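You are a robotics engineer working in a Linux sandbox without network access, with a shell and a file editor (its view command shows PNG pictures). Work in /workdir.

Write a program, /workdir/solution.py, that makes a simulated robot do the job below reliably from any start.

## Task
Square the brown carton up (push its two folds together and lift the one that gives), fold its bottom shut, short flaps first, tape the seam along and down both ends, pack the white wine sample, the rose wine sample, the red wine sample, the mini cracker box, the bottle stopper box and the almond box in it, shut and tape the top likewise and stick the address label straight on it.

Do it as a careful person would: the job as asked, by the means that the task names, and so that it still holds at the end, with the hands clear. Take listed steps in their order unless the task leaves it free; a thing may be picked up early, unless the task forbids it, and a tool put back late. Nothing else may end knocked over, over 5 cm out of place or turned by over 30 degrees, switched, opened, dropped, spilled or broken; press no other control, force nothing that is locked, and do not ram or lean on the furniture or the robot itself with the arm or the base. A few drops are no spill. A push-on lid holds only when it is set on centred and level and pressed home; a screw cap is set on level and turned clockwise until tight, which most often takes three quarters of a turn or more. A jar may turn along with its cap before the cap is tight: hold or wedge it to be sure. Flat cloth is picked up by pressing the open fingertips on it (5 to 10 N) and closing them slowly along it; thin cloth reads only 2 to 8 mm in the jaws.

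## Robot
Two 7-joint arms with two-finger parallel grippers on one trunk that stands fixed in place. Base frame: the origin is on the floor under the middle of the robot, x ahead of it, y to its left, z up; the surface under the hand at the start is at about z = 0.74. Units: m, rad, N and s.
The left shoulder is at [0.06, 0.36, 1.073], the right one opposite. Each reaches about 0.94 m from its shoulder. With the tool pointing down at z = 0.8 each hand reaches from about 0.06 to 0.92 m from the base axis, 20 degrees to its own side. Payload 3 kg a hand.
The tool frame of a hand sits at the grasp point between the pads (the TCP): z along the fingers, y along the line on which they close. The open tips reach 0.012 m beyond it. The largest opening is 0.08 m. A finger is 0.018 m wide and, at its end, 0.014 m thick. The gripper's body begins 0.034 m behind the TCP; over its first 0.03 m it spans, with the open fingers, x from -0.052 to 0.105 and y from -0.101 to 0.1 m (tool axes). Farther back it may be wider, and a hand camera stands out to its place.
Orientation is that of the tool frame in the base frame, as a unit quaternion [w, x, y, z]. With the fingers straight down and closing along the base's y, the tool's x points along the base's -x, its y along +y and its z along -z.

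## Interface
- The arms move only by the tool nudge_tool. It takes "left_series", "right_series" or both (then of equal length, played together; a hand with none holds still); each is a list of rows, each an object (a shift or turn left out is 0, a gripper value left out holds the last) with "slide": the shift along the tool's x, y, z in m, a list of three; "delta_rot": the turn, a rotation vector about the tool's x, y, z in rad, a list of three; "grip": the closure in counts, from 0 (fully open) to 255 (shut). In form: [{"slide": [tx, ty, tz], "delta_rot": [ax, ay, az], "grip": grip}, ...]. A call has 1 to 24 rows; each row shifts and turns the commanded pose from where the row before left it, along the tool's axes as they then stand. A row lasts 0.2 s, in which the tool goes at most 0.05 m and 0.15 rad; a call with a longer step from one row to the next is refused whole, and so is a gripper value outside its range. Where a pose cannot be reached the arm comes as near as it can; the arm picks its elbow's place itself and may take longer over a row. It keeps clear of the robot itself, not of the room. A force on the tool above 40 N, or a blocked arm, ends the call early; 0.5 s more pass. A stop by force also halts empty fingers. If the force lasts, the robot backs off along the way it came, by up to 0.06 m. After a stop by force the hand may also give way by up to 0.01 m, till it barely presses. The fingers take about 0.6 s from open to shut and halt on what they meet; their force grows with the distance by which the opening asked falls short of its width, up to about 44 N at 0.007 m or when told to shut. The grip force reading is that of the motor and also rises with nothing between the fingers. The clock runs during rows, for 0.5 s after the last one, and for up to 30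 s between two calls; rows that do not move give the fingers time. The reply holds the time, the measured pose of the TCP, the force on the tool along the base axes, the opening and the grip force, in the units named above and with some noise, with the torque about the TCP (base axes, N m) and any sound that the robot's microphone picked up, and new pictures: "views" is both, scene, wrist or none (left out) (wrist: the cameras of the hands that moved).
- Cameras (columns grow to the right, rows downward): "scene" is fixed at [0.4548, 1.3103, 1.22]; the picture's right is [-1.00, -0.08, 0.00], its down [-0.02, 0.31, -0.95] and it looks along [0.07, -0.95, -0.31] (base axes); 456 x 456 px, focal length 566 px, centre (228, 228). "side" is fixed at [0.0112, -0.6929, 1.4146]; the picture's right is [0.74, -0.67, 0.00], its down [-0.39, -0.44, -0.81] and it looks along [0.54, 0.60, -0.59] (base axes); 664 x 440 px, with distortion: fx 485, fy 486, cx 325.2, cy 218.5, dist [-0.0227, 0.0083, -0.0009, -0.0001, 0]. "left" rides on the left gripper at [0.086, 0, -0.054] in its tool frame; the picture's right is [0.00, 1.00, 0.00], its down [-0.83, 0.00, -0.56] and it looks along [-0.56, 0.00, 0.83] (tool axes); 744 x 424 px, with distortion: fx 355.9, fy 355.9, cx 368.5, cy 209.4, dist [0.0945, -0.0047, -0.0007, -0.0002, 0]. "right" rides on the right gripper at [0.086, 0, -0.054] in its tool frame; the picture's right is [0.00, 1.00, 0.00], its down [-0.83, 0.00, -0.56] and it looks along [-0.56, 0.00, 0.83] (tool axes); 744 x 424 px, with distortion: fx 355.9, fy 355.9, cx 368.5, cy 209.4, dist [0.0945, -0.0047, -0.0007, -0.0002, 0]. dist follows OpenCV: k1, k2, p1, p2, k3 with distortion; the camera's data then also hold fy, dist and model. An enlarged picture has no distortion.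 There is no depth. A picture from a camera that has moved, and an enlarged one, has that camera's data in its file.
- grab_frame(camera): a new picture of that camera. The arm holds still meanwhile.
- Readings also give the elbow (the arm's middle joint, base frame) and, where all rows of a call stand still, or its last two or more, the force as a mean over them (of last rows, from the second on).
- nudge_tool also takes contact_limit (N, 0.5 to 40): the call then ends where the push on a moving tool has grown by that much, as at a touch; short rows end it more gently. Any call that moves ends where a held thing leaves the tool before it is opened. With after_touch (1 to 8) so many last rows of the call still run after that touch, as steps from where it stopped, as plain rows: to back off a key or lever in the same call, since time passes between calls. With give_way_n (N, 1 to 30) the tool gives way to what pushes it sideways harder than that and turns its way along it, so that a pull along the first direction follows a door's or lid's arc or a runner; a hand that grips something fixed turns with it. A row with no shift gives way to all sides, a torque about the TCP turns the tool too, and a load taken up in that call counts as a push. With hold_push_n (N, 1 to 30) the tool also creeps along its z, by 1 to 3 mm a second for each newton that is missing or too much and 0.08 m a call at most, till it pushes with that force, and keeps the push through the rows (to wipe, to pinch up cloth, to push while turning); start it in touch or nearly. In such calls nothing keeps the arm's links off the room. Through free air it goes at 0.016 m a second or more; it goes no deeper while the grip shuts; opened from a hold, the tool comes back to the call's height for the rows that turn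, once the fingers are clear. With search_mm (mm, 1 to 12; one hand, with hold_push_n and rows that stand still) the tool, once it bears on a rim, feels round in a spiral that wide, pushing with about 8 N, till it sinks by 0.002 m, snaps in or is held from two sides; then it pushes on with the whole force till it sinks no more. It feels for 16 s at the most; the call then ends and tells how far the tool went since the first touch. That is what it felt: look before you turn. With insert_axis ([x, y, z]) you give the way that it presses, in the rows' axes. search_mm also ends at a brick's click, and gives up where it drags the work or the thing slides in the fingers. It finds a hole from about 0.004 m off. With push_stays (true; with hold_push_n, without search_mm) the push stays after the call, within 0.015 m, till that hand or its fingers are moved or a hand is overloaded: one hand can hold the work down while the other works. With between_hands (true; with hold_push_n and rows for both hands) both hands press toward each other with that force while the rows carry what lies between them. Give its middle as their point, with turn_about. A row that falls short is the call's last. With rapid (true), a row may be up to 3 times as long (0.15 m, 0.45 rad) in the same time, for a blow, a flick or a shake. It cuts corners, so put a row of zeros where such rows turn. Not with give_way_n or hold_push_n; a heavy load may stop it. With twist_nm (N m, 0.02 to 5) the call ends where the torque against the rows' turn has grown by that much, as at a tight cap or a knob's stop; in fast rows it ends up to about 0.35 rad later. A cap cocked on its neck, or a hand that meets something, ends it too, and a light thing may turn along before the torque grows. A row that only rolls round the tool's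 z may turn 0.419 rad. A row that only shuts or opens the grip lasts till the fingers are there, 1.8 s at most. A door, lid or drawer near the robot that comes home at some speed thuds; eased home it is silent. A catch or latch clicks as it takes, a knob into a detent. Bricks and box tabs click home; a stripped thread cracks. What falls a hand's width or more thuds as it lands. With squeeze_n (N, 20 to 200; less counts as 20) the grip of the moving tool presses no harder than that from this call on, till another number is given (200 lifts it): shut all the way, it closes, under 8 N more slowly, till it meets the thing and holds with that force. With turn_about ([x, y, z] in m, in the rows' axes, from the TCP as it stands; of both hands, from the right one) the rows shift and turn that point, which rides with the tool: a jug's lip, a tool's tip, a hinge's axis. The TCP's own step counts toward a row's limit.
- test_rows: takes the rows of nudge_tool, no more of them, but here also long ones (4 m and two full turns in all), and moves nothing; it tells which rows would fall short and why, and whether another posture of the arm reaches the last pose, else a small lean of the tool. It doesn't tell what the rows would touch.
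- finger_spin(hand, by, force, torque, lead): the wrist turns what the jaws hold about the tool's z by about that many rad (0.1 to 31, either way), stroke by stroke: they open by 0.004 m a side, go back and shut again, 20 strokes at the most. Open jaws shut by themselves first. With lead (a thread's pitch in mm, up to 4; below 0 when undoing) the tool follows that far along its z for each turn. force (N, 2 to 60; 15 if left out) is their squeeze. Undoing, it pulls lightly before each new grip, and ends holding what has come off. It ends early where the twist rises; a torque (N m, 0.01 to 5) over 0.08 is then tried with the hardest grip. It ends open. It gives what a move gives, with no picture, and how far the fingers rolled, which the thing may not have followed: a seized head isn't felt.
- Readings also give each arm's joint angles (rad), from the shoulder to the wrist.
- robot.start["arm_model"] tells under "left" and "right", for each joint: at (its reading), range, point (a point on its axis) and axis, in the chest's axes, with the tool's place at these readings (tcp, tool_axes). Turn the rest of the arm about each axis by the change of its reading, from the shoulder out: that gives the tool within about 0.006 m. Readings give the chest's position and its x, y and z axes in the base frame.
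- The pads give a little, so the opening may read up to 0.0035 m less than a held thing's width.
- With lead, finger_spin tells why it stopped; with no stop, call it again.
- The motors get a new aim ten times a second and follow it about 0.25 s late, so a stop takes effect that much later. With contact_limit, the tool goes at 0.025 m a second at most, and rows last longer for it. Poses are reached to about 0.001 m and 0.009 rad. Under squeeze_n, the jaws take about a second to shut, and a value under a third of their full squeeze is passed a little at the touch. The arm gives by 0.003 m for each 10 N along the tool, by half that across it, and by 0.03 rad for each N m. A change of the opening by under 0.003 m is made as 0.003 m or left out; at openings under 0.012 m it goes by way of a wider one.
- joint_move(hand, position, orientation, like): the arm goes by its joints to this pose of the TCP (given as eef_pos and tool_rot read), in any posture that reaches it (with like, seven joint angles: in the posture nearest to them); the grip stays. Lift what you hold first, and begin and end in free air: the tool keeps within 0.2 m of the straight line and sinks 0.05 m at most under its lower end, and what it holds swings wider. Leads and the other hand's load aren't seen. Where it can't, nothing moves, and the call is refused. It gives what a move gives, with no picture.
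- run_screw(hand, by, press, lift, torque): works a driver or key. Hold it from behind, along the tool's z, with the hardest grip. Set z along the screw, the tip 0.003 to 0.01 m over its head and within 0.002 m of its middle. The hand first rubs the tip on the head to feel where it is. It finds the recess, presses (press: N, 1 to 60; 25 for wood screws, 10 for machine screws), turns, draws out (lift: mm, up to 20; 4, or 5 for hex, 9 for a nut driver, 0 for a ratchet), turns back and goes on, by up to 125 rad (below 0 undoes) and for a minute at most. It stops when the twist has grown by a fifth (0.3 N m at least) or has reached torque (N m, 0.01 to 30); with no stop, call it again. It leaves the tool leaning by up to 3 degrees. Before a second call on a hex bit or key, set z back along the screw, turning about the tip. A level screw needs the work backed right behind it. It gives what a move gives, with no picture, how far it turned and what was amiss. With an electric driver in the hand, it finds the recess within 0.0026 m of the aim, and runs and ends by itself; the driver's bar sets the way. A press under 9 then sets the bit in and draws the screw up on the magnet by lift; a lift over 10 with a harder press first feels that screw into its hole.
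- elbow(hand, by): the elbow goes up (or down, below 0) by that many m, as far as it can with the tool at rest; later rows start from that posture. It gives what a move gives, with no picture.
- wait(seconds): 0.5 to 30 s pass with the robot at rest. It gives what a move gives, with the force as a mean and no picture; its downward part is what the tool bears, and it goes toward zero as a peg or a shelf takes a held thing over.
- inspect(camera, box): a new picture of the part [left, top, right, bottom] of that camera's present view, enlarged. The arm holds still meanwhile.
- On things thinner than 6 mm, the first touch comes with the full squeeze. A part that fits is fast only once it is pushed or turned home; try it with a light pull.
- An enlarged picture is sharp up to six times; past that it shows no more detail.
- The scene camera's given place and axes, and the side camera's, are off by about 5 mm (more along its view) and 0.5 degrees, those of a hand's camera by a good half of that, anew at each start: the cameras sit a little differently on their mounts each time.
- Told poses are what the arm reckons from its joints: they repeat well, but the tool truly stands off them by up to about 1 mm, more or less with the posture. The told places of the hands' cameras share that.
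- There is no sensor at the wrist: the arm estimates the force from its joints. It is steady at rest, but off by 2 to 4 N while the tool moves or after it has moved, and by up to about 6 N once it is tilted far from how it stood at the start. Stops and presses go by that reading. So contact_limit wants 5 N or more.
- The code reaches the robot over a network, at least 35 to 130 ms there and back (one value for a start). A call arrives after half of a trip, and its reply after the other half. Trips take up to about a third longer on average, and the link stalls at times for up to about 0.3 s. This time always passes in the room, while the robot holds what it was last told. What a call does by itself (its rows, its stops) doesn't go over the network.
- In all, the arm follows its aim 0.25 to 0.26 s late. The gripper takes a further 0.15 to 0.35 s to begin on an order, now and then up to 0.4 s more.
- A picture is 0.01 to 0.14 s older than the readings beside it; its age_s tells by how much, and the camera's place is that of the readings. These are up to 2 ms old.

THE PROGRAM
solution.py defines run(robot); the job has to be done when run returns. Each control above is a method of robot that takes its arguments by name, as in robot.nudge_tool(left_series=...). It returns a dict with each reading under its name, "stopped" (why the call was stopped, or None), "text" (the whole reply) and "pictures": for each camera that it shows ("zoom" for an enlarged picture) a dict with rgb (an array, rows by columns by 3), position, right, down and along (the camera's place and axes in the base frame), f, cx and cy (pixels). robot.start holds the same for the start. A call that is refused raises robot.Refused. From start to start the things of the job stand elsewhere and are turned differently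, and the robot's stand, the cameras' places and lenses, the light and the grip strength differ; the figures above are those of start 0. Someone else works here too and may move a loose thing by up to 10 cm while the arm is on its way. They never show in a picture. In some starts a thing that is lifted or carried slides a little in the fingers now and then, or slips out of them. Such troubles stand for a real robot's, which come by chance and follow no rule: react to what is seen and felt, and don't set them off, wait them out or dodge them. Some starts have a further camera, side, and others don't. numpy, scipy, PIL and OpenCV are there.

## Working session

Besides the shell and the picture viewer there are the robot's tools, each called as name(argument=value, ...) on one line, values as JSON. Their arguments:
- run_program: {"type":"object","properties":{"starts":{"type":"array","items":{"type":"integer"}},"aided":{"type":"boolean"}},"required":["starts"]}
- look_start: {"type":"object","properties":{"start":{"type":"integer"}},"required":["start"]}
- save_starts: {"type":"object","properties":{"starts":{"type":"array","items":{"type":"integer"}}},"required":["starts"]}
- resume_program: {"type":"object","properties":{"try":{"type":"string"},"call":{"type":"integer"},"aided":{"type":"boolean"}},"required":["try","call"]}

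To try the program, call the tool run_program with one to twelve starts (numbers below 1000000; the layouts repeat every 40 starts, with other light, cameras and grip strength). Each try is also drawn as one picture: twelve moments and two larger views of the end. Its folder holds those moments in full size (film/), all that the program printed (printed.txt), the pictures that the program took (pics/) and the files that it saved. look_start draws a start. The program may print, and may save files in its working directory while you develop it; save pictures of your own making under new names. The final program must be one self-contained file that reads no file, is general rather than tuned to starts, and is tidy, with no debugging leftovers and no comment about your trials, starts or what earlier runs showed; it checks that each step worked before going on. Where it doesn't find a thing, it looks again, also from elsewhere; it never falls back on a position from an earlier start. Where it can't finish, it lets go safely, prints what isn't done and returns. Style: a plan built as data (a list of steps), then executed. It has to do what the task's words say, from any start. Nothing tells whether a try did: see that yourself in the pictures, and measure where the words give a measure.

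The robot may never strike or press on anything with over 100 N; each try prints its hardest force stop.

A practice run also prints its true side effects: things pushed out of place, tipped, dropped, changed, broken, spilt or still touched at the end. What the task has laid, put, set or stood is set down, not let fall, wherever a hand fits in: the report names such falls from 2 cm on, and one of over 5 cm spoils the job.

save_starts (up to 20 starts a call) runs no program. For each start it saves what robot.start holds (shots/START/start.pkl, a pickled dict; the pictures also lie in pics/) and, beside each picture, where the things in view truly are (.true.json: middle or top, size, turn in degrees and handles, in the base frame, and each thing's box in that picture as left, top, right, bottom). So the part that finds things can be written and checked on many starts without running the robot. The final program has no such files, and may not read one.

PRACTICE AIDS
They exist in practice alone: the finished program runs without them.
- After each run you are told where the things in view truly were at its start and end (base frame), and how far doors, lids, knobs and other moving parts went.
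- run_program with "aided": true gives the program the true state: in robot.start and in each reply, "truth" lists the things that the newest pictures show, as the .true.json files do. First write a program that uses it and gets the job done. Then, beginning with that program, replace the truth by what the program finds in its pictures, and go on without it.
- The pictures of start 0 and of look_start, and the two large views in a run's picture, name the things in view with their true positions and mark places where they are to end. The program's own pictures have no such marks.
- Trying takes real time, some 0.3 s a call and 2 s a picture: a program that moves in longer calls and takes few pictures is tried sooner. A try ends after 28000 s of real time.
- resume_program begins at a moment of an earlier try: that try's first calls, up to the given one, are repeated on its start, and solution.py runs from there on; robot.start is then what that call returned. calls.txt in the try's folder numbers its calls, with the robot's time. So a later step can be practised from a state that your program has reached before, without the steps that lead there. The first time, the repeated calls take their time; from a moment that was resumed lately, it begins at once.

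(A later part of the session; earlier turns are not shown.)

run_program(starts=[94,95,96,97,98,99,100,101,102,103,104,105], aided=true)

```text
start 94: the program ran to its end; ended at 37 s after 31 calls; force stops 0; side effects: none; picture: runs/062_start94/film.png
truly, at the start (base frame, m): brown carton middle [0.612, 0.277, 0.742], turned 4.0 degrees; white wine sample middle [0.696, 0.67, 0.758], turned -122.0 degrees; brown carton inside top [0.615, 0.233, 0.828], turned 4.0 degrees; rose wine sample middle [0.512, 0.684, 0.758], turned 1.0 degrees; red wine sample middle [0.778, 0.524, 0.758], turned 143.0 degrees; mini cracker box middle [0.621, 0.503, 0.757], turned -152.0 degrees; bottle stopper box middle [0.572, 0.609, 0.756], turned 177.0 degrees; almond box middle [0.472, 0.48, 0.755], turned -46.0 degrees; address label middle [0.723, -0.249, 0.815], turned -77.0 degrees; brown carton left bottom flap middle [0.583, 0.185, 0.749], turned to 0.0 degrees (shut 90.0, open 0.0); brown carton front bottom flap middle [0.618, 0.183, 0.742], turned to 0.0 degrees (shut 90.0, open 0.0); brown carton left top flap middle [0.57, 0.364, 0.749], turned to 0.0 degrees (shut 90.0, open 0.0); brown carton left wall middle [0.577, 0.275, 0.749], turned to 2.0 degrees (shut 90.0, open 0.0); brown carton front top flap middle [0.605, 0.371, 0.742], turned to 0.0 degrees (shut 90.0, open 0.0); red tape gun middle [0.719, -0.028, 0.769], turned -7.0 degrees; brown carton back bottom flap middle [0.788, 0.196, 0.752], turned to 0.0 degrees (shut 90.0, open 0.0)
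truly, at the end (base frame, m): brown carton middle [0.612, 0.277, 0.742], turned 4.0 degrees; white wine sample middle [0.696, 0.67, 0.758], turned -122.0 degrees; brown carton inside top [0.615, 0.233, 0.828], turned 4.0 degrees; rose wine sample middle [0.512, 0.684, 0.758], turned 1.0 degrees; red wine sample middle [0.778, 0.524, 0.758], turned 143.0 degrees; mini cracker box middle [0.621, 0.503, 0.757], turned -152.0 degrees; bottle stopper box middle [0.572, 0.609, 0.756], turned 177.0 degrees; almond box middle [0.472, 0.48, 0.755], turned -46.0 degrees; address label middle [0.723, -0.249, 0.815], turned -77.0 degrees; brown carton left top flap middle [0.57, 0.364, 0.749], turned to 0.0 degrees (shut 90.0, open 0.0); brown carton front top flap middle [0.605, 0.371, 0.742], turned to 0.0 degrees (shut 90.0, open 0.0); brown carton left wall middle [0.577, 0.275, 0.749], turned to 2.0 degrees (shut 90.0, open 0.0); brown carton back top flap middle [0.774, 0.383, 0.752], turned to 0.0 degrees (shut 90.0, open 0.0); brown carton left bottom flap middle [0.583, 0.185, 0.749], turned to 0.0 degrees (shut 90.0, open 0.0); brown carton front bottom flap middle [0.618, 0.183, 0.742], turned to 0.0 degrees (shut 90.0, open 0.0); brown carton right top flap middle [0.81, 0.381, 0.745], turned to -0.0 degrees (shut 90.0, open 0.0)
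truly, parts that move: brown carton left bottom flap turns from 90 (shut) to 0 (open) degrees: 0 at the start, 0 to 0 on the way, 0 at the end; brown carton front bottom flap turns from 90 (shut) to 0 (open) degrees: 0 at the start, 0 to 0 on the way, 0 at the end; brown carton left top flap turns from 90 (shut) to 0 (open) degrees: 0 at the start, 0 to 0 on the way, 0 at the end; brown carton left wall turns from 90 (shut) to 0 (open) degrees: 2 at the start, 2 to 2 on the way, 2 at the end; brown carton front top flap turns from 90 (shut) to 0 (open) degrees: 0 at the start, 0 to 0 on the way, 0 at the end; brown carton back bottom flap turns from 90 (shut) to 0 (open) degrees: 0 at the start, 0 to 0 on the way, 0 at the end; brown carton back top flap turns from 90 (shut) to 0 (open) degrees: 0 at the start, 0 to 0 on the way, 0 at the end; brown carton right top flap turns from 90 (shut) to 0 (open) degrees: -0 at the start, -0 to -0 on the way, -0 at the end

start 95: the program ran to its end; ended at 37 s after 31 calls; force stops 0; side effects: none; picture: runs/062_start95/film.png
truly, at the start (base frame, m): brown carton middle [0.613, 0.117, 0.742], turned -82.0 degrees; white wine sample middle [0.49, 0.296, 0.758], turned 11.0 degrees; brown carton inside top [0.569, 0.111, 0.828], turned -82.0 degrees; rose wine sample middle [0.807, 0.249, 0.758], turned 35.0 degrees; red wine sample middle [0.683, 0.446, 0.758], turned -13.0 degrees; mini cracker box middle [0.595, 0.316, 0.757], turned -96.0 degrees; bottle stopper box middle [0.794, 0.415, 0.756], turned -1.0 degrees; almond box middle [0.461, 0.364, 0.755], turned -24.0 degrees; address label middle [0.727, -0.417, 0.815], turned -82.0 degrees; brown carton back bottom flap middle [0.545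, -0.065, 0.752], turned to 0.0 degrees (shut 90.0, open 0.0); brown carton left bottom flap middle [0.519, 0.139, 0.749], turned to 0.0 degrees (shut 90.0, open 0.0); brown carton right bottom flap middle [0.554, -0.099, 0.745], turned to -0.0 degrees (shut 90.0, open 0.0); brown carton left wall middle [0.608, 0.152, 0.749], turned to 2.0 degrees (shut 90.0, open 0.0); brown carton front bottom flap middle [0.52, 0.103, 0.742], turned to 0.0 degrees (shut 90.0, open 0.0); brown carton back wall middle [0.638, -0.051, 0.752], turned to 178.0 degrees (shut 90.0, open 0.0); brown carton right wall middle [0.643, -0.086, 0.745], turned to 2.0 degrees (shut 90.0, open 0.0)
truly, at the end (base frame, m): brown carton middle [0.613, 0.117, 0.742], turned -82.0 degrees; white wine sample middle [0.49, 0.296, 0.758], turned 11.0 degrees; brown carton inside top [0.569, 0.111, 0.828], turned -82.0 degrees; rose wine sample middle [0.807, 0.249, 0.758], turned 35.0 degrees; red wine sample middle [0.683, 0.446, 0.758], turned -13.0 degrees; mini cracker box middle [0.595, 0.316, 0.757], turned -96.0 degrees; bottle stopper box middle [0.794, 0.415, 0.756], turned -1.0 degrees; almond box middle [0.461, 0.364, 0.755], turned -24.0 degrees; address label middle [0.727, -0.417, 0.815], turned -82.0 degrees; brown carton left bottom flap middle [0.519, 0.139, 0.749], turned to 0.0 degrees (shut 90.0, open 0.0); brown carton left wall middle [0.608, 0.152, 0.749], turned to 2.0 degrees (shut 90.0, open 0.0); brown carton front bottom flap middle [0.52, 0.103, 0.742], turned to 0.0 degrees (shut 90.0, open 0.0); brown carton left top flap middle [0.697, 0.165, 0.749], turned to 0.0 degrees (shut 90.0, open 0.0); brown carton front top flap middle [0.706, 0.131, 0.742], turned to 0.0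 degrees (shut 90.0, open 0.0)
truly, parts that move: brown carton back bottom flap turns from 90 (shut) to 0 (open) degrees: 0 at the start, 0 to 0 on the way, 0 at the end; brown carton left bottom flap turns from 90 (shut) to 0 (open) degrees: 0 at the start, 0 to 0 on the way, 0 at the end; brown carton right bottom flap turns from 90 (shut) to 0 (open) degrees: -0 at the start, -0 to -0 on the way, -0 at the end; brown carton left wall turns from 90 (shut) to 0 (open) degrees: 2 at the start, 2 to 2 on the way, 2 at the end; brown carton front bottom flap turns from 90 (shut) to 0 (open) degrees: 0 at the start, 0 to 0 on the way, 0 at the end; brown carton back wall turns from 90 (shut) to 0 (open) degrees: 178 at the start, 178 to 178 on the way, 178 at the end; brown carton right wall turns from 90 (shut) to 0 (open) degrees: 2 at the start, 2 to 2 on the way, 2 at the end; brown carton left top flap turns from 90 (shut) to 0 (open) degrees: 0 at the start, 0 to 0 on the way, 0 at the end

start 96: the program ran to its end; ended at 35 s after 31 calls; force stops 0; side effects: none; picture: runs/062_start96/film.png
truly, at the start (base frame, m): brown carton middle [0.501, 0.098, 0.742], turned -88.0 degrees; white wine sample middle [0.402, 0.272, 0.758], turned -129.0 degrees; brown carton inside top [0.456, 0.097, 0.828], turned -88.0 degrees; rose wine sample middle [0.474, 0.468, 0.758], turned -44.0 degrees; red wine sample middle [0.742, 0.32, 0.758], turned -12.0 degrees; mini cracker box middle [0.34, 0.404, 0.757], turned -63.0 degrees; bottle stopper box middle [0.481, 0.262, 0.756], turned 91.0 degrees; almond box middle [0.669, 0.414, 0.755], turned -38.0 degrees; address label middle [0.552, -0.445, 0.815], turned -88.0 degrees; brown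 carton back top flap middle [0.6, -0.068, 0.752], turned to 0.0 degrees (shut 90.0, open 0.0); brown carton front top flap middle [0.594, 0.101, 0.742], turned to 0.0 degrees (shut 90.0, open 0.0); brown carton back wall middle [0.506, -0.071, 0.752], turned to 178.0 degrees (shut 90.0, open 0.0); brown carton left top flap middle [0.589, 0.136, 0.749], turned to 0.0 degrees (shut 90.0, open 0.0); brown carton right wall middle [0.507, -0.107, 0.745], turned to 2.0 degrees (shut 90.0, open 0.0); brown carton left wall middle [0.5, 0.134, 0.749], turned to 2.0 degrees (shut 90.0, open 0.0); carton leaflet middle [0.952, 0.007, 0.873], turned -88.0 degrees
truly, at the end (base frame, m): brown carton middle [0.501, 0.098, 0.742], turned -88.0 degrees; white wine sample middle [0.402, 0.272, 0.758], turned -129.0 degrees; brown carton inside top [0.456, 0.097, 0.828], turned -88.0 degrees; rose wine sample middle [0.474, 0.468, 0.758], turned -44.0 degrees; red wine sample middle [0.742, 0.32, 0.758], turned -12.0 degrees; mini cracker box middle [0.34, 0.404, 0.757], turned -63.0 degrees; bottle stopper box middle [0.481, 0.262, 0.756], turned 91.0 degrees; almond box middle [0.669, 0.414, 0.755], turned -38.0 degrees; address label middle [0.552, -0.445, 0.815], turned -88.0 degrees; brown carton left top flap middle [0.589, 0.136, 0.749], turned to 0.0 degrees (shut 90.0, open 0.0); brown carton front top flap middle [0.594, 0.101, 0.742], turned to 0.0 degrees (shut 90.0, open 0.0); brown carton left wall middle [0.5, 0.134, 0.749], turned to 2.0 degrees (shut 90.0, open 0.0); label feeder middle [0.578, -0.444, 0.777], turned -88.0 degrees; brown carton left bottom flap middle [0.41, 0.131, 0.749], turned to 0.0 degrees (shut 90.0, open 0.0); red tape gun middle [0.531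, -0.29, 0.769], turned 2.0 degrees
truly, parts that move: brown carton back top flap turns from 90 (shut) to 0 (open) degrees: 0 at the start, 0 to 0 on the way, 0 at the end; brown carton front top flap turns from 90 (shut) to 0 (open) degrees: 0 at the start, 0 to 0 on the way, 0 at the end; brown carton back wall turns from 90 (shut) to 0 (open) degrees: 178 at the start, 178 to 178 on the way, 178 at the end; brown carton left top flap turns from 90 (shut) to 0 (open) degrees: 0 at the start, 0 to 0 on the way, 0 at the end; brown carton right wall turns from 90 (shut) to 0 (open) degrees: 2 at the start, 2 to 2 on the way, 2 at the end; brown carton left wall turns from 90 (shut) to 0 (open) degrees: 2 at the start, 2 to 2 on the way, 2 at the end; brown carton right top flap turns from 90 (shut) to 0 (open) degrees: -0 at the start, -0 to -0 on the way, -0 at the end; brown carton right bottom flap turns from 90 (shut) to 0 (open) degrees: -0 at the start, -0 to -0 on the way, -0 at the end

start 97: the program ran to its end; ended at 33 s after 31 calls; force stops 0; side effects: none; picture: runs/062_start97/film.png
truly, at the start (base frame, m): brown carton middle [0.586, 0.125, 0.742], turned -85.0 degrees; white wine sample middle [0.475, 0.311, 0.758], turned 8.0 degrees; brown carton inside top [0.541, 0.121, 0.828], turned -85.0 degrees; rose wine sample middle [0.778, 0.334, 0.758], turned 144.0 degrees; red wine sample middle [0.786, 0.188, 0.758], turned 31.0 degrees; mini cracker box middle [0.574, 0.312, 0.757], turned 73.0 degrees; bottle stopper box middle [0.674, 0.443, 0.756], turned 146.0 degrees; almond box middle [0.558, 0.47, 0.755], turned 27.0 degrees; address label middle [0.666, -0.416, 0.815], turned -85.0 degrees; brown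 carton back bottom flap middle [0.506, -0.053, 0.752], turned to 0.0 degrees (shut 90.0, open 0.0); brown carton right bottom flap middle [0.513, -0.087, 0.745], turned to -0.0 degrees (shut 90.0, open 0.0); brown carton back wall middle [0.6, -0.045, 0.752], turned to 178.0 degrees (shut 90.0, open 0.0); brown carton right wall middle [0.603, -0.08, 0.745], turned to 2.0 degrees (shut 90.0, open 0.0); brown carton front bottom flap middle [0.492, 0.117, 0.742], turned to 0.0 degrees (shut 90.0, open 0.0); brown carton back top flap middle [0.693, -0.037, 0.752], turned to 0.0 degrees (shut 90.0, open 0.0); brown carton right top flap middle [0.693, -0.072, 0.745], turned to -0.0 degrees (shut 90.0, open 0.0)
truly, at the end (base frame, m): brown carton middle [0.586, 0.125, 0.742], turned -85.0 degrees; white wine sample middle [0.475, 0.311, 0.758], turned 8.0 degrees; brown carton inside top [0.541, 0.121, 0.828], turned -85.0 degrees; rose wine sample middle [0.778, 0.334, 0.758], turned 144.0 degrees; red wine sample middle [0.786, 0.188, 0.758], turned 31.0 degrees; mini cracker box middle [0.574, 0.312, 0.757], turned 73.0 degrees; bottle stopper box middle [0.674, 0.443, 0.756], turned 146.0 degrees; almond box middle [0.558, 0.47, 0.755], turned 27.0 degrees; address label middle [0.666, -0.416, 0.815], turned -85.0 degrees; brown carton left wall middle [0.583, 0.16, 0.749], turned to 2.0 degrees (shut 90.0, open 0.0); brown carton left top flap middle [0.672, 0.167, 0.749], turned to 0.0 degrees (shut 90.0, open 0.0); brown carton left bottom flap middle [0.493, 0.152, 0.749], turned to 0.0 degrees (shut 90.0, open 0.0); brown carton front top flap middle [0.679, 0.132, 0.742], turned to 0.0 degrees (shut 90.0, open 0.0); brown carton front bottom flap middle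 [0.492, 0.117, 0.742], turned to 0.0 degrees (shut 90.0, open 0.0)
truly, parts that move: brown carton back bottom flap turns from 90 (shut) to 0 (open) degrees: 0 at the start, 0 to 0 on the way, 0 at the end; brown carton right bottom flap turns from 90 (shut) to 0 (open) degrees: -0 at the start, -0 to -0 on the way, -0 at the end; brown carton back wall turns from 90 (shut) to 0 (open) degrees: 178 at the start, 178 to 178 on the way, 178 at the end; brown carton right wall turns from 90 (shut) to 0 (open) degrees: 2 at the start, 2 to 2 on the way, 2 at the end; brown carton front bottom flap turns from 90 (shut) to 0 (open) degrees: 0 at the start, 0 to 0 on the way, 0 at the end; brown carton back top flap turns from 90 (shut) to 0 (open) degrees: 0 at the start, 0 to 0 on the way, 0 at the end; brown carton right top flap turns from 90 (shut) to 0 (open) degrees: -0 at the start, -0 to -0 on the way, -0 at the end; brown carton left wall turns from 90 (shut) to 0 (open) degrees: 2 at the start, 2 to 2 on the way, 2 at the end

start 98: the program ran to its end; ended at 31 s after 31 calls; force stops 0; side effects: none; picture: runs/062_start98/film.png
truly, at the start (base frame, m): brown carton middle [0.561, 0.073, 0.742], turned -80.0 degrees; white wine sample middle [0.515, 0.255, 0.758], turned 168.0 degrees; brown carton inside top [0.518, 0.066, 0.828], turned -80.0 degrees; rose wine sample middle [0.797, 0.03, 0.758], turned -12.0 degrees; red wine sample middle [0.754, 0.193, 0.758], turned -116.0 degrees; mini cracker box middle [0.545, 0.393, 0.757], turned 21.0 degrees; bottle stopper box middle [0.789, 0.359, 0.756], turned -11.0 degrees; almond box middle [0.855, 0.271, 0.755], turned -54.0 degrees; address label middle [0.658, -0.566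, 0.815], turned -108.0 degrees; brown carton back wall middle [0.591, -0.094, 0.752], turned to 178.0 degrees (shut 90.0, open 0.0); brown carton back bottom flap middle [0.498, -0.11, 0.752], turned to 0.0 degrees (shut 90.0, open 0.0); brown carton back top flap middle [0.683, -0.078, 0.752], turned to 0.0 degrees (shut 90.0, open 0.0); red tape gun middle [0.661, -0.376, 0.769], turned -11.0 degrees; brown carton left top flap middle [0.644, 0.123, 0.749], turned to 0.0 degrees (shut 90.0, open 0.0); brown carton left wall middle [0.555, 0.108, 0.749], turned to 2.0 degrees (shut 90.0, open 0.0); brown carton front top flap middle [0.654, 0.089, 0.742], turned to 0.0 degrees (shut 90.0, open 0.0)
truly, at the end (base frame, m): white wine sample middle [0.515, 0.255, 0.758], turned 168.0 degrees; brown carton inside top [0.518, 0.066, 0.828], turned -80.0 degrees; rose wine sample middle [0.797, 0.03, 0.758], turned -12.0 degrees; red wine sample middle [0.754, 0.193, 0.758], turned -116.0 degrees; mini cracker box middle [0.545, 0.393, 0.757], turned 21.0 degrees; bottle stopper box middle [0.789, 0.359, 0.756], turned -11.0 degrees; almond box middle [0.855, 0.271, 0.755], turned -54.0 degrees; address label middle [0.658, -0.566, 0.815], turned -108.0 degrees; brown carton left top flap middle [0.644, 0.123, 0.749], turned to 0.0 degrees (shut 90.0, open 0.0); brown carton front top flap middle [0.654, 0.089, 0.742], turned to 0.0 degrees (shut 90.0, open 0.0); brown carton left wall middle [0.555, 0.108, 0.749], turned to 2.0 degrees (shut 90.0, open 0.0); carton leaflet middle [0.965, -0.043, 0.873], turned -102.0 degrees
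truly, parts that move: brown carton back wall turns from 90 (shut) to 0 (open) degrees: 178 at the start, 178 to 178 on the way, 178 at the end; brown carton back bottom flap turns from 90 (shut) to 0 (open) degrees: 0 at the start, 0 to 0 on the way, 0 at the end; brown carton back top flap turns from 90 (shut) to 0 (open) degrees: 0 at the start, 0 to 0 on the way, 0 at the end; brown carton left top flap turns from 90 (shut) to 0 (open) degrees: 0 at the start, 0 to 0 on the way, 0 at the end; brown carton left wall turns from 90 (shut) to 0 (open) degrees: 2 at the start, 2 to 2 on the way, 2 at the end; brown carton front top flap turns from 90 (shut) to 0 (open) degrees: 0 at the start, 0 to 0 on the way, 0 at the end; brown carton right wall turns from 90 (shut) to 0 (open) degrees: 2 at the start, 2 to 2 on the way, 2 at the end; brown carton right bottom flap turns from 90 (shut) to 0 (open) degrees: -0 at the start, -0 to -0 on the way, -0 at the end

start 99: the program ran to its end; ended at 38 s after 31 calls; force stops 0; side effects: none; picture: runs/062_start99/film.png
truly, at the start (base frame, m): brown carton middle [0.577, 0.131, 0.742], turned -87.0 degrees; white wine sample middle [0.433, 0.336, 0.758], turned -139.0 degrees; brown carton inside top [0.533, 0.129, 0.828], turned -87.0 degrees; rose wine sample middle [0.567, 0.331, 0.758], turned 28.0 degrees; red wine sample middle [0.656, 0.547, 0.758], turned -166.0 degrees; mini cracker box middle [0.462, 0.537, 0.757], turned 100.0 degrees; bottle stopper box middle [0.725, 0.36, 0.756], turned -32.0 degrees; almond box middle [0.767, 0.228, 0.755], turned -41.0 degrees; address label middle [0.606, -0.435, 0.815], turned -114.0 degrees; brown carton back wall middle [0.586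, -0.039, 0.752], turned to 178.0 degrees (shut 90.0, open 0.0); brown carton back top flap middle [0.68, -0.034, 0.752], turned to 0.0 degrees (shut 90.0, open 0.0); brown carton back bottom flap middle [0.492, -0.044, 0.752], turned to 0.0 degrees (shut 90.0, open 0.0); brown carton front top flap middle [0.671, 0.136, 0.742], turned to 0.0 degrees (shut 90.0, open 0.0); brown carton left wall middle [0.575, 0.166, 0.749], turned to 2.0 degrees (shut 90.0, open 0.0); brown carton front bottom flap middle [0.484, 0.126, 0.742], turned to 0.0 degrees (shut 90.0, open 0.0); brown carton left top flap middle [0.665, 0.171, 0.749], turned to 0.0 degrees (shut 90.0, open 0.0)
truly, at the end (base frame, m): brown carton middle [0.577, 0.131, 0.742], turned -87.0 degrees; white wine sample middle [0.433, 0.336, 0.758], turned -139.0 degrees; brown carton inside top [0.533, 0.129, 0.828], turned -87.0 degrees; rose wine sample middle [0.567, 0.331, 0.758], turned 28.0 degrees; red wine sample middle [0.656, 0.547, 0.758], turned -166.0 degrees; mini cracker box middle [0.462, 0.537, 0.757], turned 100.0 degrees; bottle stopper box middle [0.725, 0.36, 0.756], turned -32.0 degrees; almond box middle [0.767, 0.228, 0.755], turned -41.0 degrees; address label middle [0.606, -0.435, 0.815], turned -114.0 degrees; brown carton left top flap middle [0.665, 0.171, 0.749], turned to 0.0 degrees (shut 90.0, open 0.0); brown carton front top flap middle [0.671, 0.136, 0.742], turned to 0.0 degrees (shut 90.0, open 0.0); brown carton left wall middle [0.575, 0.166, 0.749], turned to 2.0 degrees (shut 90.0, open 0.0); brown carton back top flap middle [0.68, -0.034, 0.752], turned to 0.0 degrees (shut 90.0, open 0.0); brown carton left bottom flap middle [0.486, 0.161, 0.749], turned to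 0.0 degrees (shut 90.0, open 0.0); carton leaflet middle [0.903, -0.084, 0.873], turned -109.0 degrees; brown carton front bottom flap middle [0.484, 0.126, 0.742], turned to 0.0 degrees (shut 90.0, open 0.0)
truly, parts that move: brown carton back wall turns from 90 (shut) to 0 (open) degrees: 178 at the start, 178 to 178 on the way, 178 at the end; brown carton back top flap turns from 90 (shut) to 0 (open) degrees: 0 at the start, 0 to 0 on the way, 0 at the end; brown carton back bottom flap turns from 90 (shut) to 0 (open) degrees: 0 at the start, 0 to 0 on the way, 0 at the end; brown carton front top flap turns from 90 (shut) to 0 (open) degrees: 0 at the start, 0 to 0 on the way, 0 at the end; brown carton left wall turns from 90 (shut) to 0 (open) degrees: 2 at the start, 2 to 2 on the way, 2 at the end; brown carton front bottom flap turns from 90 (shut) to 0 (open) degrees: 0 at the start, 0 to 0 on the way, 0 at the end; brown carton left top flap turns from 90 (shut) to 0 (open) degrees: 0 at the start, 0 to 0 on the way, 0 at the end; brown carton left bottom flap turns from 90 (shut) to 0 (open) degrees: 0 at the start, 0 to 0 on the way, 0 at the end

start 100: the program ran to its end; ended at 32 s after 31 calls; force stops 0; side effects: none; picture: runs/062_start100/film.png
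truly, at the start (base frame, m): brown carton middle [0.623, -0.07, 0.742], turned -134.0 degrees; white wine sample middle [0.67, 0.315, 0.758], turned 143.0 degrees; brown carton inside top [0.591, -0.039, 0.828], turned -134.0 degrees; rose wine sample middle [0.554, 0.299, 0.758], turned -108.0 degrees; red wine sample middle [0.888, 0.208, 0.758], turned 13.0 degrees; mini cracker box middle [0.763, 0.156, 0.757], turned -61.0 degrees; bottle stopper box middle [0.592, 0.165, 0.756], turned -28.0 degrees; almond box middle [0.779, 0.278, 0.755], turned 15.0 degrees; address label middle [0.513, -0.606, 0.815], turned -90.0 degrees; brown carton back top flap middle [0.573, -0.258, 0.752], turned to 0.0 degrees (shut 90.0, open 0.0); brown carton back wall middle [0.505, -0.192, 0.752], turned to 178.0 degrees (shut 90.0, open 0.0); brown carton right top flap middle [0.545, -0.28, 0.745], turned to -0.0 degrees (shut 90.0, open 0.0); brown carton right wall middle [0.48, -0.218, 0.745], turned to 2.0 degrees (shut 90.0, open 0.0); red tape gun middle [0.628, -0.376, 0.769], turned -1.0 degrees; brown carton back bottom flap middle [0.437, -0.127, 0.752], turned to 0.0 degrees (shut 90.0, open 0.0); brown carton right bottom flap middle [0.416, -0.155, 0.745], turned to -0.0 degrees (shut 90.0, open 0.0)
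truly, at the end (base frame, m): brown carton middle [0.623, -0.07, 0.742], turned -134.0 degrees; white wine sample middle [0.67, 0.315, 0.758], turned 143.0 degrees; brown carton inside top [0.591, -0.039, 0.828], turned -134.0 degrees; rose wine sample middle [0.554, 0.299, 0.758], turned -108.0 degrees; red wine sample middle [0.888, 0.208, 0.758], turned 13.0 degrees; mini cracker box middle [0.763, 0.156, 0.757], turned -61.0 degrees; bottle stopper box middle [0.592, 0.165, 0.756], turned -28.0 degrees; almond box middle [0.779, 0.278, 0.755], turned 15.0 degrees; address label middle [0.513, -0.606, 0.815], turned -90.0 degrees; label feeder middle [0.539, -0.606, 0.777], turned -90.0 degrees; brown carton left bottom flap middle [0.582, 0.018, 0.749], turned to 0.0 degrees (shut 90.0, open 0.0); red tape gun middle [0.628, -0.376, 0.769], turned -1.0 degrees
truly, parts that move: brown carton back top flap turns from 90 (shut) to 0 (open) degrees: 0 at the start, 0 to 0 on the way, 0 at the end; brown carton back wall turns from 90 (shut) to 0 (open) degrees: 178 at the start, 178 to 178 on the way, 178 at the end; brown carton right top flap turns from 90 (shut) to 0 (open) degrees: -0 at the start, -0 to -0 on the way, -0 at the end; brown carton right wall turns from 90 (shut) to 0 (open) degrees: 2 at the start, 2 to 2 on the way, 2 at the end; brown carton back bottom flap turns from 90 (shut) to 0 (open) degrees: 0 at the start, 0 to 0 on the way, 0 at the end; brown carton right bottom flap turns from 90 (shut) to 0 (open) degrees: -0 at the start, -0 to -0 on the way, -0 at the end; brown carton front top flap turns from 90 (shut) to 0 (open) degrees: 0 at the start, 0 to 0 on the way, 0 at the end; brown carton left bottom flap turns from 90 (shut)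 to 0 (open) degrees: 0 at the start, 0 to 0 on the way, 0 at the end

start 101: the program ran to its end; ended at 36 s after 31 calls; force stops 0; side effects: none; picture: runs/062_start101/film.png
truly, at the start (base frame, m): brown carton middle [0.604, 0.14, 0.742], turned -77.0 degrees; white wine sample middle [0.575, 0.358, 0.758], turned -30.0 degrees; brown carton inside top [0.561, 0.13, 0.828], turned -77.0 degrees; rose wine sample middle [0.721, 0.336, 0.758], turned -23.0 degrees; red wine sample middle [0.856, 0.233, 0.758], turned -39.0 degrees; mini cracker box middle [0.846, 0.517, 0.757], turned -146.0 degrees; bottle stopper box middle [0.537, 0.453, 0.756], turned 19.0 degrees; almond box middle [0.69, 0.509, 0.755], turned 139.0 degrees; address label middle [0.681, -0.409, 0.815], turned -90.0 degrees; brown carton back bottom flap middle [0.552, -0.047, 0.752], turned to 0.0 degrees (shut 90.0, open 0.0); brown carton right bottom flap middle [0.564, -0.08, 0.745], turned to -0.0 degrees (shut 90.0, open 0.0); brown carton back wall middle [0.644, -0.025, 0.752], turned to 178.0 degrees (shut 90.0, open 0.0); brown carton front bottom flap middle [0.513, 0.119, 0.742], turned to 0.0 degrees (shut 90.0, open 0.0); brown carton left bottom flap middle [0.508, 0.154, 0.749], turned to 0.0 degrees (shut 90.0, open 0.0); brown carton left wall middle [0.596, 0.175, 0.749], turned to 2.0 degrees (shut 90.0, open 0.0); brown carton left top flap middle [0.683, 0.195, 0.749], turned to 0.0 degrees (shut 90.0, open 0.0)
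truly, at the end (base frame, m): brown carton middle [0.604, 0.14, 0.742], turned -77.0 degrees; white wine sample middle [0.575, 0.358, 0.758], turned -30.0 degrees; brown carton inside top [0.561, 0.13, 0.828], turned -77.0 degrees; rose wine sample middle [0.721, 0.336, 0.758], turned -23.0 degrees; red wine sample middle [0.856, 0.233, 0.758], turned -39.0 degrees; mini cracker box middle [0.846, 0.517, 0.757], turned -146.0 degrees; bottle stopper box middle [0.537, 0.453, 0.756], turned 19.0 degrees; almond box middle [0.69, 0.509, 0.755], turned 139.0 degrees; address label middle [0.681, -0.409, 0.815], turned -90.0 degrees; brown carton left top flap middle [0.683, 0.195, 0.749], turned to 0.0 degrees (shut 90.0, open 0.0); brown carton left wall middle [0.596, 0.175, 0.749], turned to 2.0 degrees (shut 90.0, open 0.0); brown carton front top flap middle [0.695, 0.162, 0.742], turned to 0.0 degrees (shut 90.0, open 0.0); brown carton left bottom flap middle [0.508, 0.154, 0.749], turned to 0.0 degrees (shut 90.0, open 0.0)
truly, parts that move: brown carton back bottom flap turns from 90 (shut) to 0 (open) degrees: 0 at the start, 0 to 0 on the way, 0 at the end; brown carton right bottom flap turns from 90 (shut) to 0 (open) degrees: -0 at the start, -0 to -0 on the way, -0 at the end; brown carton back wall turns from 90 (shut) to 0 (open) degrees: 178 at the start, 178 to 178 on the way, 178 at the end; brown carton front bottom flap turns from 90 (shut) to 0 (open) degrees: 0 at the start, 0 to 0 on the way, 0 at the end; brown carton left bottom flap turns from 90 (shut) to 0 (open) degrees: 0 at the start, 0 to 0 on the way, 0 at the end; brown carton left wall turns from 90 (shut) to 0 (open) degrees: 2 at the start, 2 to 2 on the way, 2 at the end; brown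 carton left top flap turns from 90 (shut) to 0 (open) degrees: 0 at the start, 0 to 0 on the way, 0 at the end; brown carton front top flap turns from 90 (shut) to 0 (open) degrees: 0 at the start, 0 to 0 on the way, 0 at the end

start 102: the program ran to its end; ended at 38 s after 31 calls; force stops 0; side effects: none; picture: runs/062_start102/film.png
truly, at the start (base frame, m): brown carton middle [0.464, 0.164, 0.742], turned -72.0 degrees; white wine sample middle [0.445, 0.414, 0.758], turned -19.0 degrees; brown carton inside top [0.422, 0.15, 0.828], turned -72.0 degrees; rose wine sample middle [0.68, 0.177, 0.758], turned -76.0 degrees; red wine sample middle [0.693, 0.539, 0.758], turned -42.0 degrees; mini cracker box middle [0.46, 0.502, 0.757], turned 16.0 degrees; bottle stopper box middle [0.571, 0.591, 0.756], turned -99.0 degrees; almond box middle [0.565, 0.39, 0.755], turned 150.0 degrees; address label middle [0.66, -0.342, 0.815], turned -79.0 degrees; brown carton back top flap middle [0.606, 0.031, 0.752], turned to 0.0 degrees (shut 90.0, open 0.0); brown carton back wall middle [0.516, 0.002, 0.752], turned to 178.0 degrees (shut 90.0, open 0.0); red tape gun middle [0.632, -0.164, 0.769], turned 18.0 degrees; brown carton front top flap middle [0.553, 0.193, 0.742], turned to 0.0 degrees (shut 90.0, open 0.0); brown carton left top flap middle [0.539, 0.225, 0.749], turned to 0.0 degrees (shut 90.0, open 0.0); brown carton back bottom flap middle [0.427, -0.027, 0.752], turned to 0.0 degrees (shut 90.0, open 0.0); carton leaflet middle [0.916, 0.147, 0.873], turned -93.0 degrees
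truly, at the end (base frame, m): brown carton middle [0.464, 0.164, 0.742], turned -72.0 degrees; white wine sample middle [0.445, 0.414, 0.758], turned -19.0 degrees; brown carton inside top [0.422, 0.15, 0.828], turned -72.0 degrees; rose wine sample middle [0.68, 0.177, 0.758], turned -76.0 degrees; red wine sample middle [0.693, 0.539, 0.758], turned -42.0 degrees; mini cracker box middle [0.46, 0.502, 0.757], turned 16.0 degrees; bottle stopper box middle [0.571, 0.591, 0.756], turned -99.0 degrees; almond box middle [0.565, 0.39, 0.755], turned 150.0 degrees; address label middle [0.66, -0.342, 0.815], turned -79.0 degrees; brown carton left top flap middle [0.539, 0.225, 0.749], turned to 0.0 degrees (shut 90.0, open 0.0); brown carton front top flap middle [0.553, 0.193, 0.742], turned to 0.0 degrees (shut 90.0, open 0.0); brown carton left wall middle [0.453, 0.197, 0.749], turned to 2.0 degrees (shut 90.0, open 0.0); brown carton left bottom flap middle [0.368, 0.17, 0.749], turned to 0.0 degrees (shut 90.0, open 0.0); brown carton front bottom flap middle [0.375, 0.135, 0.742], turned to 0.0 degrees (shut 90.0, open 0.0); brown carton back top flap middle [0.606, 0.031, 0.752], turned to 0.0 degrees (shut 90.0, open 0.0); brown carton back wall middle [0.516, 0.002, 0.752], turned to 178.0 degrees (shut 90.0, open 0.0)
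truly, parts that move: brown carton back top flap turns from 90 (shut) to 0 (open) degrees: 0 at the start, 0 to 0 on the way, 0 at the end; brown carton back wall turns from 90 (shut) to 0 (open) degrees: 178 at the start, 178 to 178 on the way, 178 at the end; brown carton front top flap turns from 90 (shut) to 0 (open) degrees: 0 at the start, 0 to 0 on the way, 0 at the end; brown carton left top flap turns from 90 (shut) to 0 (open) degrees: 0 at the start, 0 to 0 on the way, 0 at the end; brown carton back bottom flap turns from 90 (shut) to 0 (open) degrees: 0 at the start, 0 to 0 on the way, 0 at the end; brown carton left wall turns from 90 (shut) to 0 (open) degrees: 2 at the start, 2 to 2 on the way, 2 at the end; brown carton left bottom flap turns from 90 (shut) to 0 (open) degrees: 0 at the start, 0 to 0 on the way, 0 at the end; brown carton right wall turns from 90 (shut) to 0 (open) degrees: 2 at the start, 2 to 2 on the way, 2 at the end

start 103: the program ran to its end; ended at 37 s after 31 calls; force stops 0; side effects: none; picture: runs/062_start103/film.png
truly, at the start (base frame, m): brown carton middle [0.469, 0.124, 0.742], turned -75.0 degrees; white wine sample middle [0.455, 0.308, 0.758], turned 18.0 degrees; brown carton inside top [0.426, 0.112, 0.828], turned -75.0 degrees; rose wine sample middle [0.529, 0.456, 0.758], turned 132.0 degrees; red wine sample middle [0.729, 0.253, 0.758], turned -144.0 degrees; mini cracker box middle [0.382, 0.459, 0.757], turned -34.0 degrees; bottle stopper box middle [0.637, 0.439, 0.756], turned 94.0 degrees; almond box middle [0.7, 0.35, 0.755], turned -103.0 degrees; address label middle [0.563, -0.432, 0.815], turned -61.0 degrees; brown carton back wall middle [0.513, -0.04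, 0.752], turned to 178.0 degrees (shut 90.0, open 0.0); brown carton back bottom flap middle [0.423, -0.065, 0.752], turned to 0.0 degrees (shut 90.0, open 0.0); brown carton right wall middle [0.523, -0.074, 0.745], turned to 2.0 degrees (shut 90.0, open 0.0); brown carton back top flap middle [0.604, -0.016, 0.752], turned to 0.0 degrees (shut 90.0, open 0.0); brown carton right bottom flap middle [0.436, -0.098, 0.745], turned to -0.0 degrees (shut 90.0, open 0.0); brown carton right top flap middle [0.609, -0.051, 0.745], turned to -0.0 degrees (shut 90.0, open 0.0); brown carton left wall middle [0.46, 0.158, 0.749], turned to 2.0 degrees (shut 90.0, open 0.0)
truly, at the end (base frame, m): white wine sample middle [0.455, 0.308, 0.758], turned 18.0 degrees; brown carton inside top [0.426, 0.112, 0.828], turned -75.0 degrees; rose wine sample middle [0.529, 0.456, 0.758], turned 132.0 degrees; red wine sample middle [0.729, 0.253, 0.758], turned -144.0 degrees; mini cracker box middle [0.382, 0.459, 0.757], turned -34.0 degrees; bottle stopper box middle [0.637, 0.439, 0.756], turned 94.0 degrees; almond box middle [0.7, 0.35, 0.755], turned -103.0 degrees; address label middle [0.563, -0.432, 0.815], turned -61.0 degrees; brown carton left top flap middle [0.547, 0.181, 0.749], turned to 0.0 degrees (shut 90.0, open 0.0); brown carton front top flap middle [0.56, 0.148, 0.742], turned to 0.0 degrees (shut 90.0, open 0.0); carton leaflet middle [0.951, 0.13, 0.873], turned -84.0 degrees; brown carton left wall middle [0.46, 0.158, 0.749], turned to 2.0 degrees (shut 90.0, open 0.0); label feeder middle [0.586, -0.419, 0.777], turned -61.0 degrees; brown carton back top flap middle [0.604, -0.016, 0.752], turned to 0.0 degrees (shut 90.0, open 0.0); brown carton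 left bottom flap middle [0.373, 0.134, 0.749], turned to 0.0 degrees (shut 90.0, open 0.0); brown carton front bottom flap middle [0.379, 0.099, 0.742], turned to 0.0 degrees (shut 90.0, open 0.0)
truly, parts that move: brown carton back wall turns from 90 (shut) to 0 (open) degrees: 178 at the start, 178 to 178 on the way, 178 at the end; brown carton back bottom flap turns from 90 (shut) to 0 (open) degrees: 0 at the start, 0 to 0 on the way, 0 at the end; brown carton right wall turns from 90 (shut) to 0 (open) degrees: 2 at the start, 2 to 2 on the way, 2 at the end; brown carton back top flap turns from 90 (shut) to 0 (open) degrees: 0 at the start, 0 to 0 on the way, 0 at the end; brown carton right bottom flap turns from 90 (shut) to 0 (open) degrees: -0 at the start, -0 to -0 on the way, -0 at the end; brown carton right top flap turns from 90 (shut) to 0 (open) degrees: -0 at the start, -0 to -0 on the way, -0 at the end; brown carton left wall turns from 90 (shut) to 0 (open) degrees: 2 at the start, 2 to 2 on the way, 2 at the end; brown carton left top flap turns from 90 (shut) to 0 (open) degrees: 0 at the start, 0 to 0 on the way, 0 at the end

start 104: the program ran to its end; ended at 45 s after 31 calls; force stops 0; side effects: none; picture: runs/062_start104/film.png
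truly, at the start (base frame, m): brown carton middle [0.501, 0.283, 0.742], turned -71.0 degrees; white wine sample middle [0.548, 0.573, 0.758], turned -106.0 degrees; brown carton inside top [0.458, 0.269, 0.828], turned -71.0 degrees; rose wine sample middle [0.416, 0.652, 0.758], turned -88.0 degrees; red wine sample middle [0.719, 0.354, 0.758], turned 94.0 degrees; mini cracker box middle [0.654, 0.475, 0.757], turned -171.0 degrees; bottle stopper box middle [0.755, 0.5, 0.756], turned 86.0 degrees; almond box middle [0.358, 0.516, 0.755], turned -35.0 degrees; address label middle [0.573, -0.251, 0.815], turned -96.0 degrees; brown carton back bottom flap middle [0.467, 0.092, 0.752], turned to 0.0 degrees (shut 90.0, open 0.0); brown carton right bottom flap middle [0.482, 0.06, 0.745], turned to -0.0 degrees (shut 90.0, open 0.0); brown carton back wall middle [0.556, 0.122, 0.752], turned to 178.0 degrees (shut 90.0, open 0.0); brown carton right wall middle [0.567, 0.089, 0.745], turned to 2.0 degrees (shut 90.0, open 0.0); brown carton back top flap middle [0.645, 0.153, 0.752], turned to 0.0 degrees (shut 90.0, open 0.0); red tape gun middle [0.636, -0.045, 0.769], turned 12.0 degrees; brown carton front bottom flap middle [0.412, 0.253, 0.742], turned to 0.0 degrees (shut 90.0, open 0.0)
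truly, at the end (base frame, m): brown carton middle [0.501, 0.283, 0.742], turned -71.0 degrees; white wine sample middle [0.548, 0.573, 0.758], turned -106.0 degrees; brown carton inside top [0.458, 0.269, 0.828], turned -71.0 degrees; rose wine sample middle [0.416, 0.652, 0.758], turned -88.0 degrees; red wine sample middle [0.719, 0.354, 0.758], turned 94.0 degrees; mini cracker box middle [0.654, 0.475, 0.757], turned -171.0 degrees; bottle stopper box middle [0.755, 0.5, 0.756], turned 86.0 degrees; almond box middle [0.358, 0.516, 0.755], turned -35.0 degrees; address label middle [0.573, -0.251, 0.815], turned -96.0 degrees; brown carton left bottom flap middle [0.404, 0.287, 0.749], turned to 0.0 degrees (shut 90.0, open 0.0); brown carton left wall middle [0.489, 0.316, 0.749], turned to 2.0 degrees (shut 90.0, open 0.0); brown carton front bottom flap middle [0.412, 0.253, 0.742], turned to 0.0 degrees (shut 90.0, open 0.0); brown carton left top flap middle [0.574, 0.346, 0.749], turned to 0.0 degrees (shut 90.0, open 0.0); brown carton front top flap middle [0.589, 0.314, 0.742], turned to 0.0 degrees (shut 90.0, open 0.0)
truly, parts that move: brown carton back bottom flap turns from 90 (shut) to 0 (open) degrees: 0 at the start, 0 to 0 on the way, 0 at the end; brown carton right bottom flap turns from 90 (shut) to 0 (open) degrees: -0 at the start, -0 to -0 on the way, -0 at the end; brown carton back wall turns from 90 (shut) to 0 (open) degrees: 178 at the start, 178 to 178 on the way, 178 at the end; brown carton right wall turns from 90 (shut) to 0 (open) degrees: 2 at the start, 2 to 2 on the way, 2 at the end; brown carton back top flap turns from 90 (shut) to 0 (open) degrees: 0 at the start, 0 to 0 on the way, 0 at the end; brown carton front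 bottom flap turns from 90 (shut) to 0 (open) degrees: 0 at the start, 0 to 0 on the way, 0 at the end; brown carton left bottom flap turns from 90 (shut) to 0 (open) degrees: 0 at the start, 0 to 0 on the way, 0 at the end; brown carton left top flap turns from 90 (shut) to 0 (open) degrees: 0 at the start, 0 to 0 on the way, 0 at the end

start 105: the program ran to its end; ended at 41 s after 31 calls; force stops 0; side effects: none; picture: runs/062_start105/film.png
truly, at the start (base frame, m): brown carton middle [0.607, -0.066, 0.742], turned -97.0 degrees; white wine sample middle [0.54, 0.101, 0.758], turned -17.0 degrees; brown carton inside top [0.563, -0.061, 0.828], turned -97.0 degrees; rose wine sample middle [0.849, 0.259, 0.758], turned -9.0 degrees; red wine sample middle [0.805, -0.175, 0.758], turned 164.0 degrees; mini cracker box middle [0.688, 0.286, 0.757], turned -72.0 degrees; bottle stopper box middle [0.76, 0.26, 0.756], turned 82.0 degrees; almond box middle [0.839, 0.16, 0.755], turned -3.0 degrees; address label middle [0.576, -0.612, 0.815], turned -97.0 degrees; brown carton back bottom flap middle [0.493, -0.224, 0.752], turned to 0.0 degrees (shut 90.0, open 0.0); brown carton right bottom flap middle [0.493, -0.259, 0.745], turned to -0.0 degrees (shut 90.0, open 0.0); brown carton back wall middle [0.587, -0.235, 0.752], turned to 178.0 degrees (shut 90.0, open 0.0); brown carton front bottom flap middle [0.514, -0.055, 0.742], turned to 0.0 degrees (shut 90.0, open 0.0); brown carton back top flap middle [0.68, -0.246, 0.752], turned to 0.0 degrees (shut 90.0, open 0.0); brown carton left bottom flap middle [0.522, -0.021, 0.749], turned to 0.0 degrees (shut 90.0, open 0.0); red tape gun middle [0.578, -0.456, 0.769],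 turned -7.0 degrees
truly, at the end (base frame, m): brown carton middle [0.607, -0.066, 0.742], turned -97.0 degrees; white wine sample middle [0.54, 0.101, 0.758], turned -17.0 degrees; brown carton inside top [0.563, -0.061, 0.828], turned -97.0 degrees; rose wine sample middle [0.849, 0.259, 0.758], turned -9.0 degrees; red wine sample middle [0.805, -0.175, 0.758], turned 164.0 degrees; mini cracker box middle [0.688, 0.286, 0.757], turned -72.0 degrees; bottle stopper box middle [0.76, 0.26, 0.756], turned 82.0 degrees; almond box middle [0.839, 0.16, 0.755], turned -3.0 degrees; address label middle [0.576, -0.612, 0.815], turned -97.0 degrees; brown carton left top flap middle [0.7, -0.042, 0.749], turned to 0.0 degrees (shut 90.0, open 0.0); brown carton left wall middle [0.611, -0.032, 0.749], turned to 2.0 degrees (shut 90.0, open 0.0); brown carton front top flap middle [0.7, -0.078, 0.742], turned to 0.0 degrees (shut 90.0, open 0.0); red tape gun middle [0.578, -0.456, 0.769], turned -7.0 degrees; brown carton left bottom flap middle [0.522, -0.021, 0.749], turned to 0.0 degrees (shut 90.0, open 0.0); label feeder middle [0.602, -0.615, 0.777], turned -97.0 degrees; brown carton right bottom flap middle [0.493, -0.259, 0.745], turned to -0.0 degrees (shut 90.0, open 0.0)
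truly, parts that move: brown carton back bottom flap turns from 90 (shut) to 0 (open) degrees: 0 at the start, 0 to 0 on the way, 0 at the end; brown carton right bottom flap turns from 90 (shut) to 0 (open) degrees: -0 at the start, -0 to -0 on the way, -0 at the end; brown carton back wall turns from 90 (shut) to 0 (open) degrees: 178 at the start, 178 to 178 on the way, 178 at the end; brown carton front bottom flap turns from 90 (shut) to 0 (open) degrees: 0 at the start, 0 to 0 on the way, 0 at the end; brown carton back top flap turns from 90 (shut) to 0 (open) degrees: 0 at the start, 0 to 0 on the way, 0 at the end; brown carton left bottom flap turns from 90 (shut) to 0 (open) degrees: 0 at the start, 0 to 0 on the way, 0 at the end; brown carton right top flap turns from 90 (shut) to 0 (open) degrees: -0 at the start, -0 to -0 on the way, -0 at the end; brown carton right wall turns from 90 (shut) to 0 (open) degrees: 2 at the start, 2 to 2 on the way, 2 at the end
```

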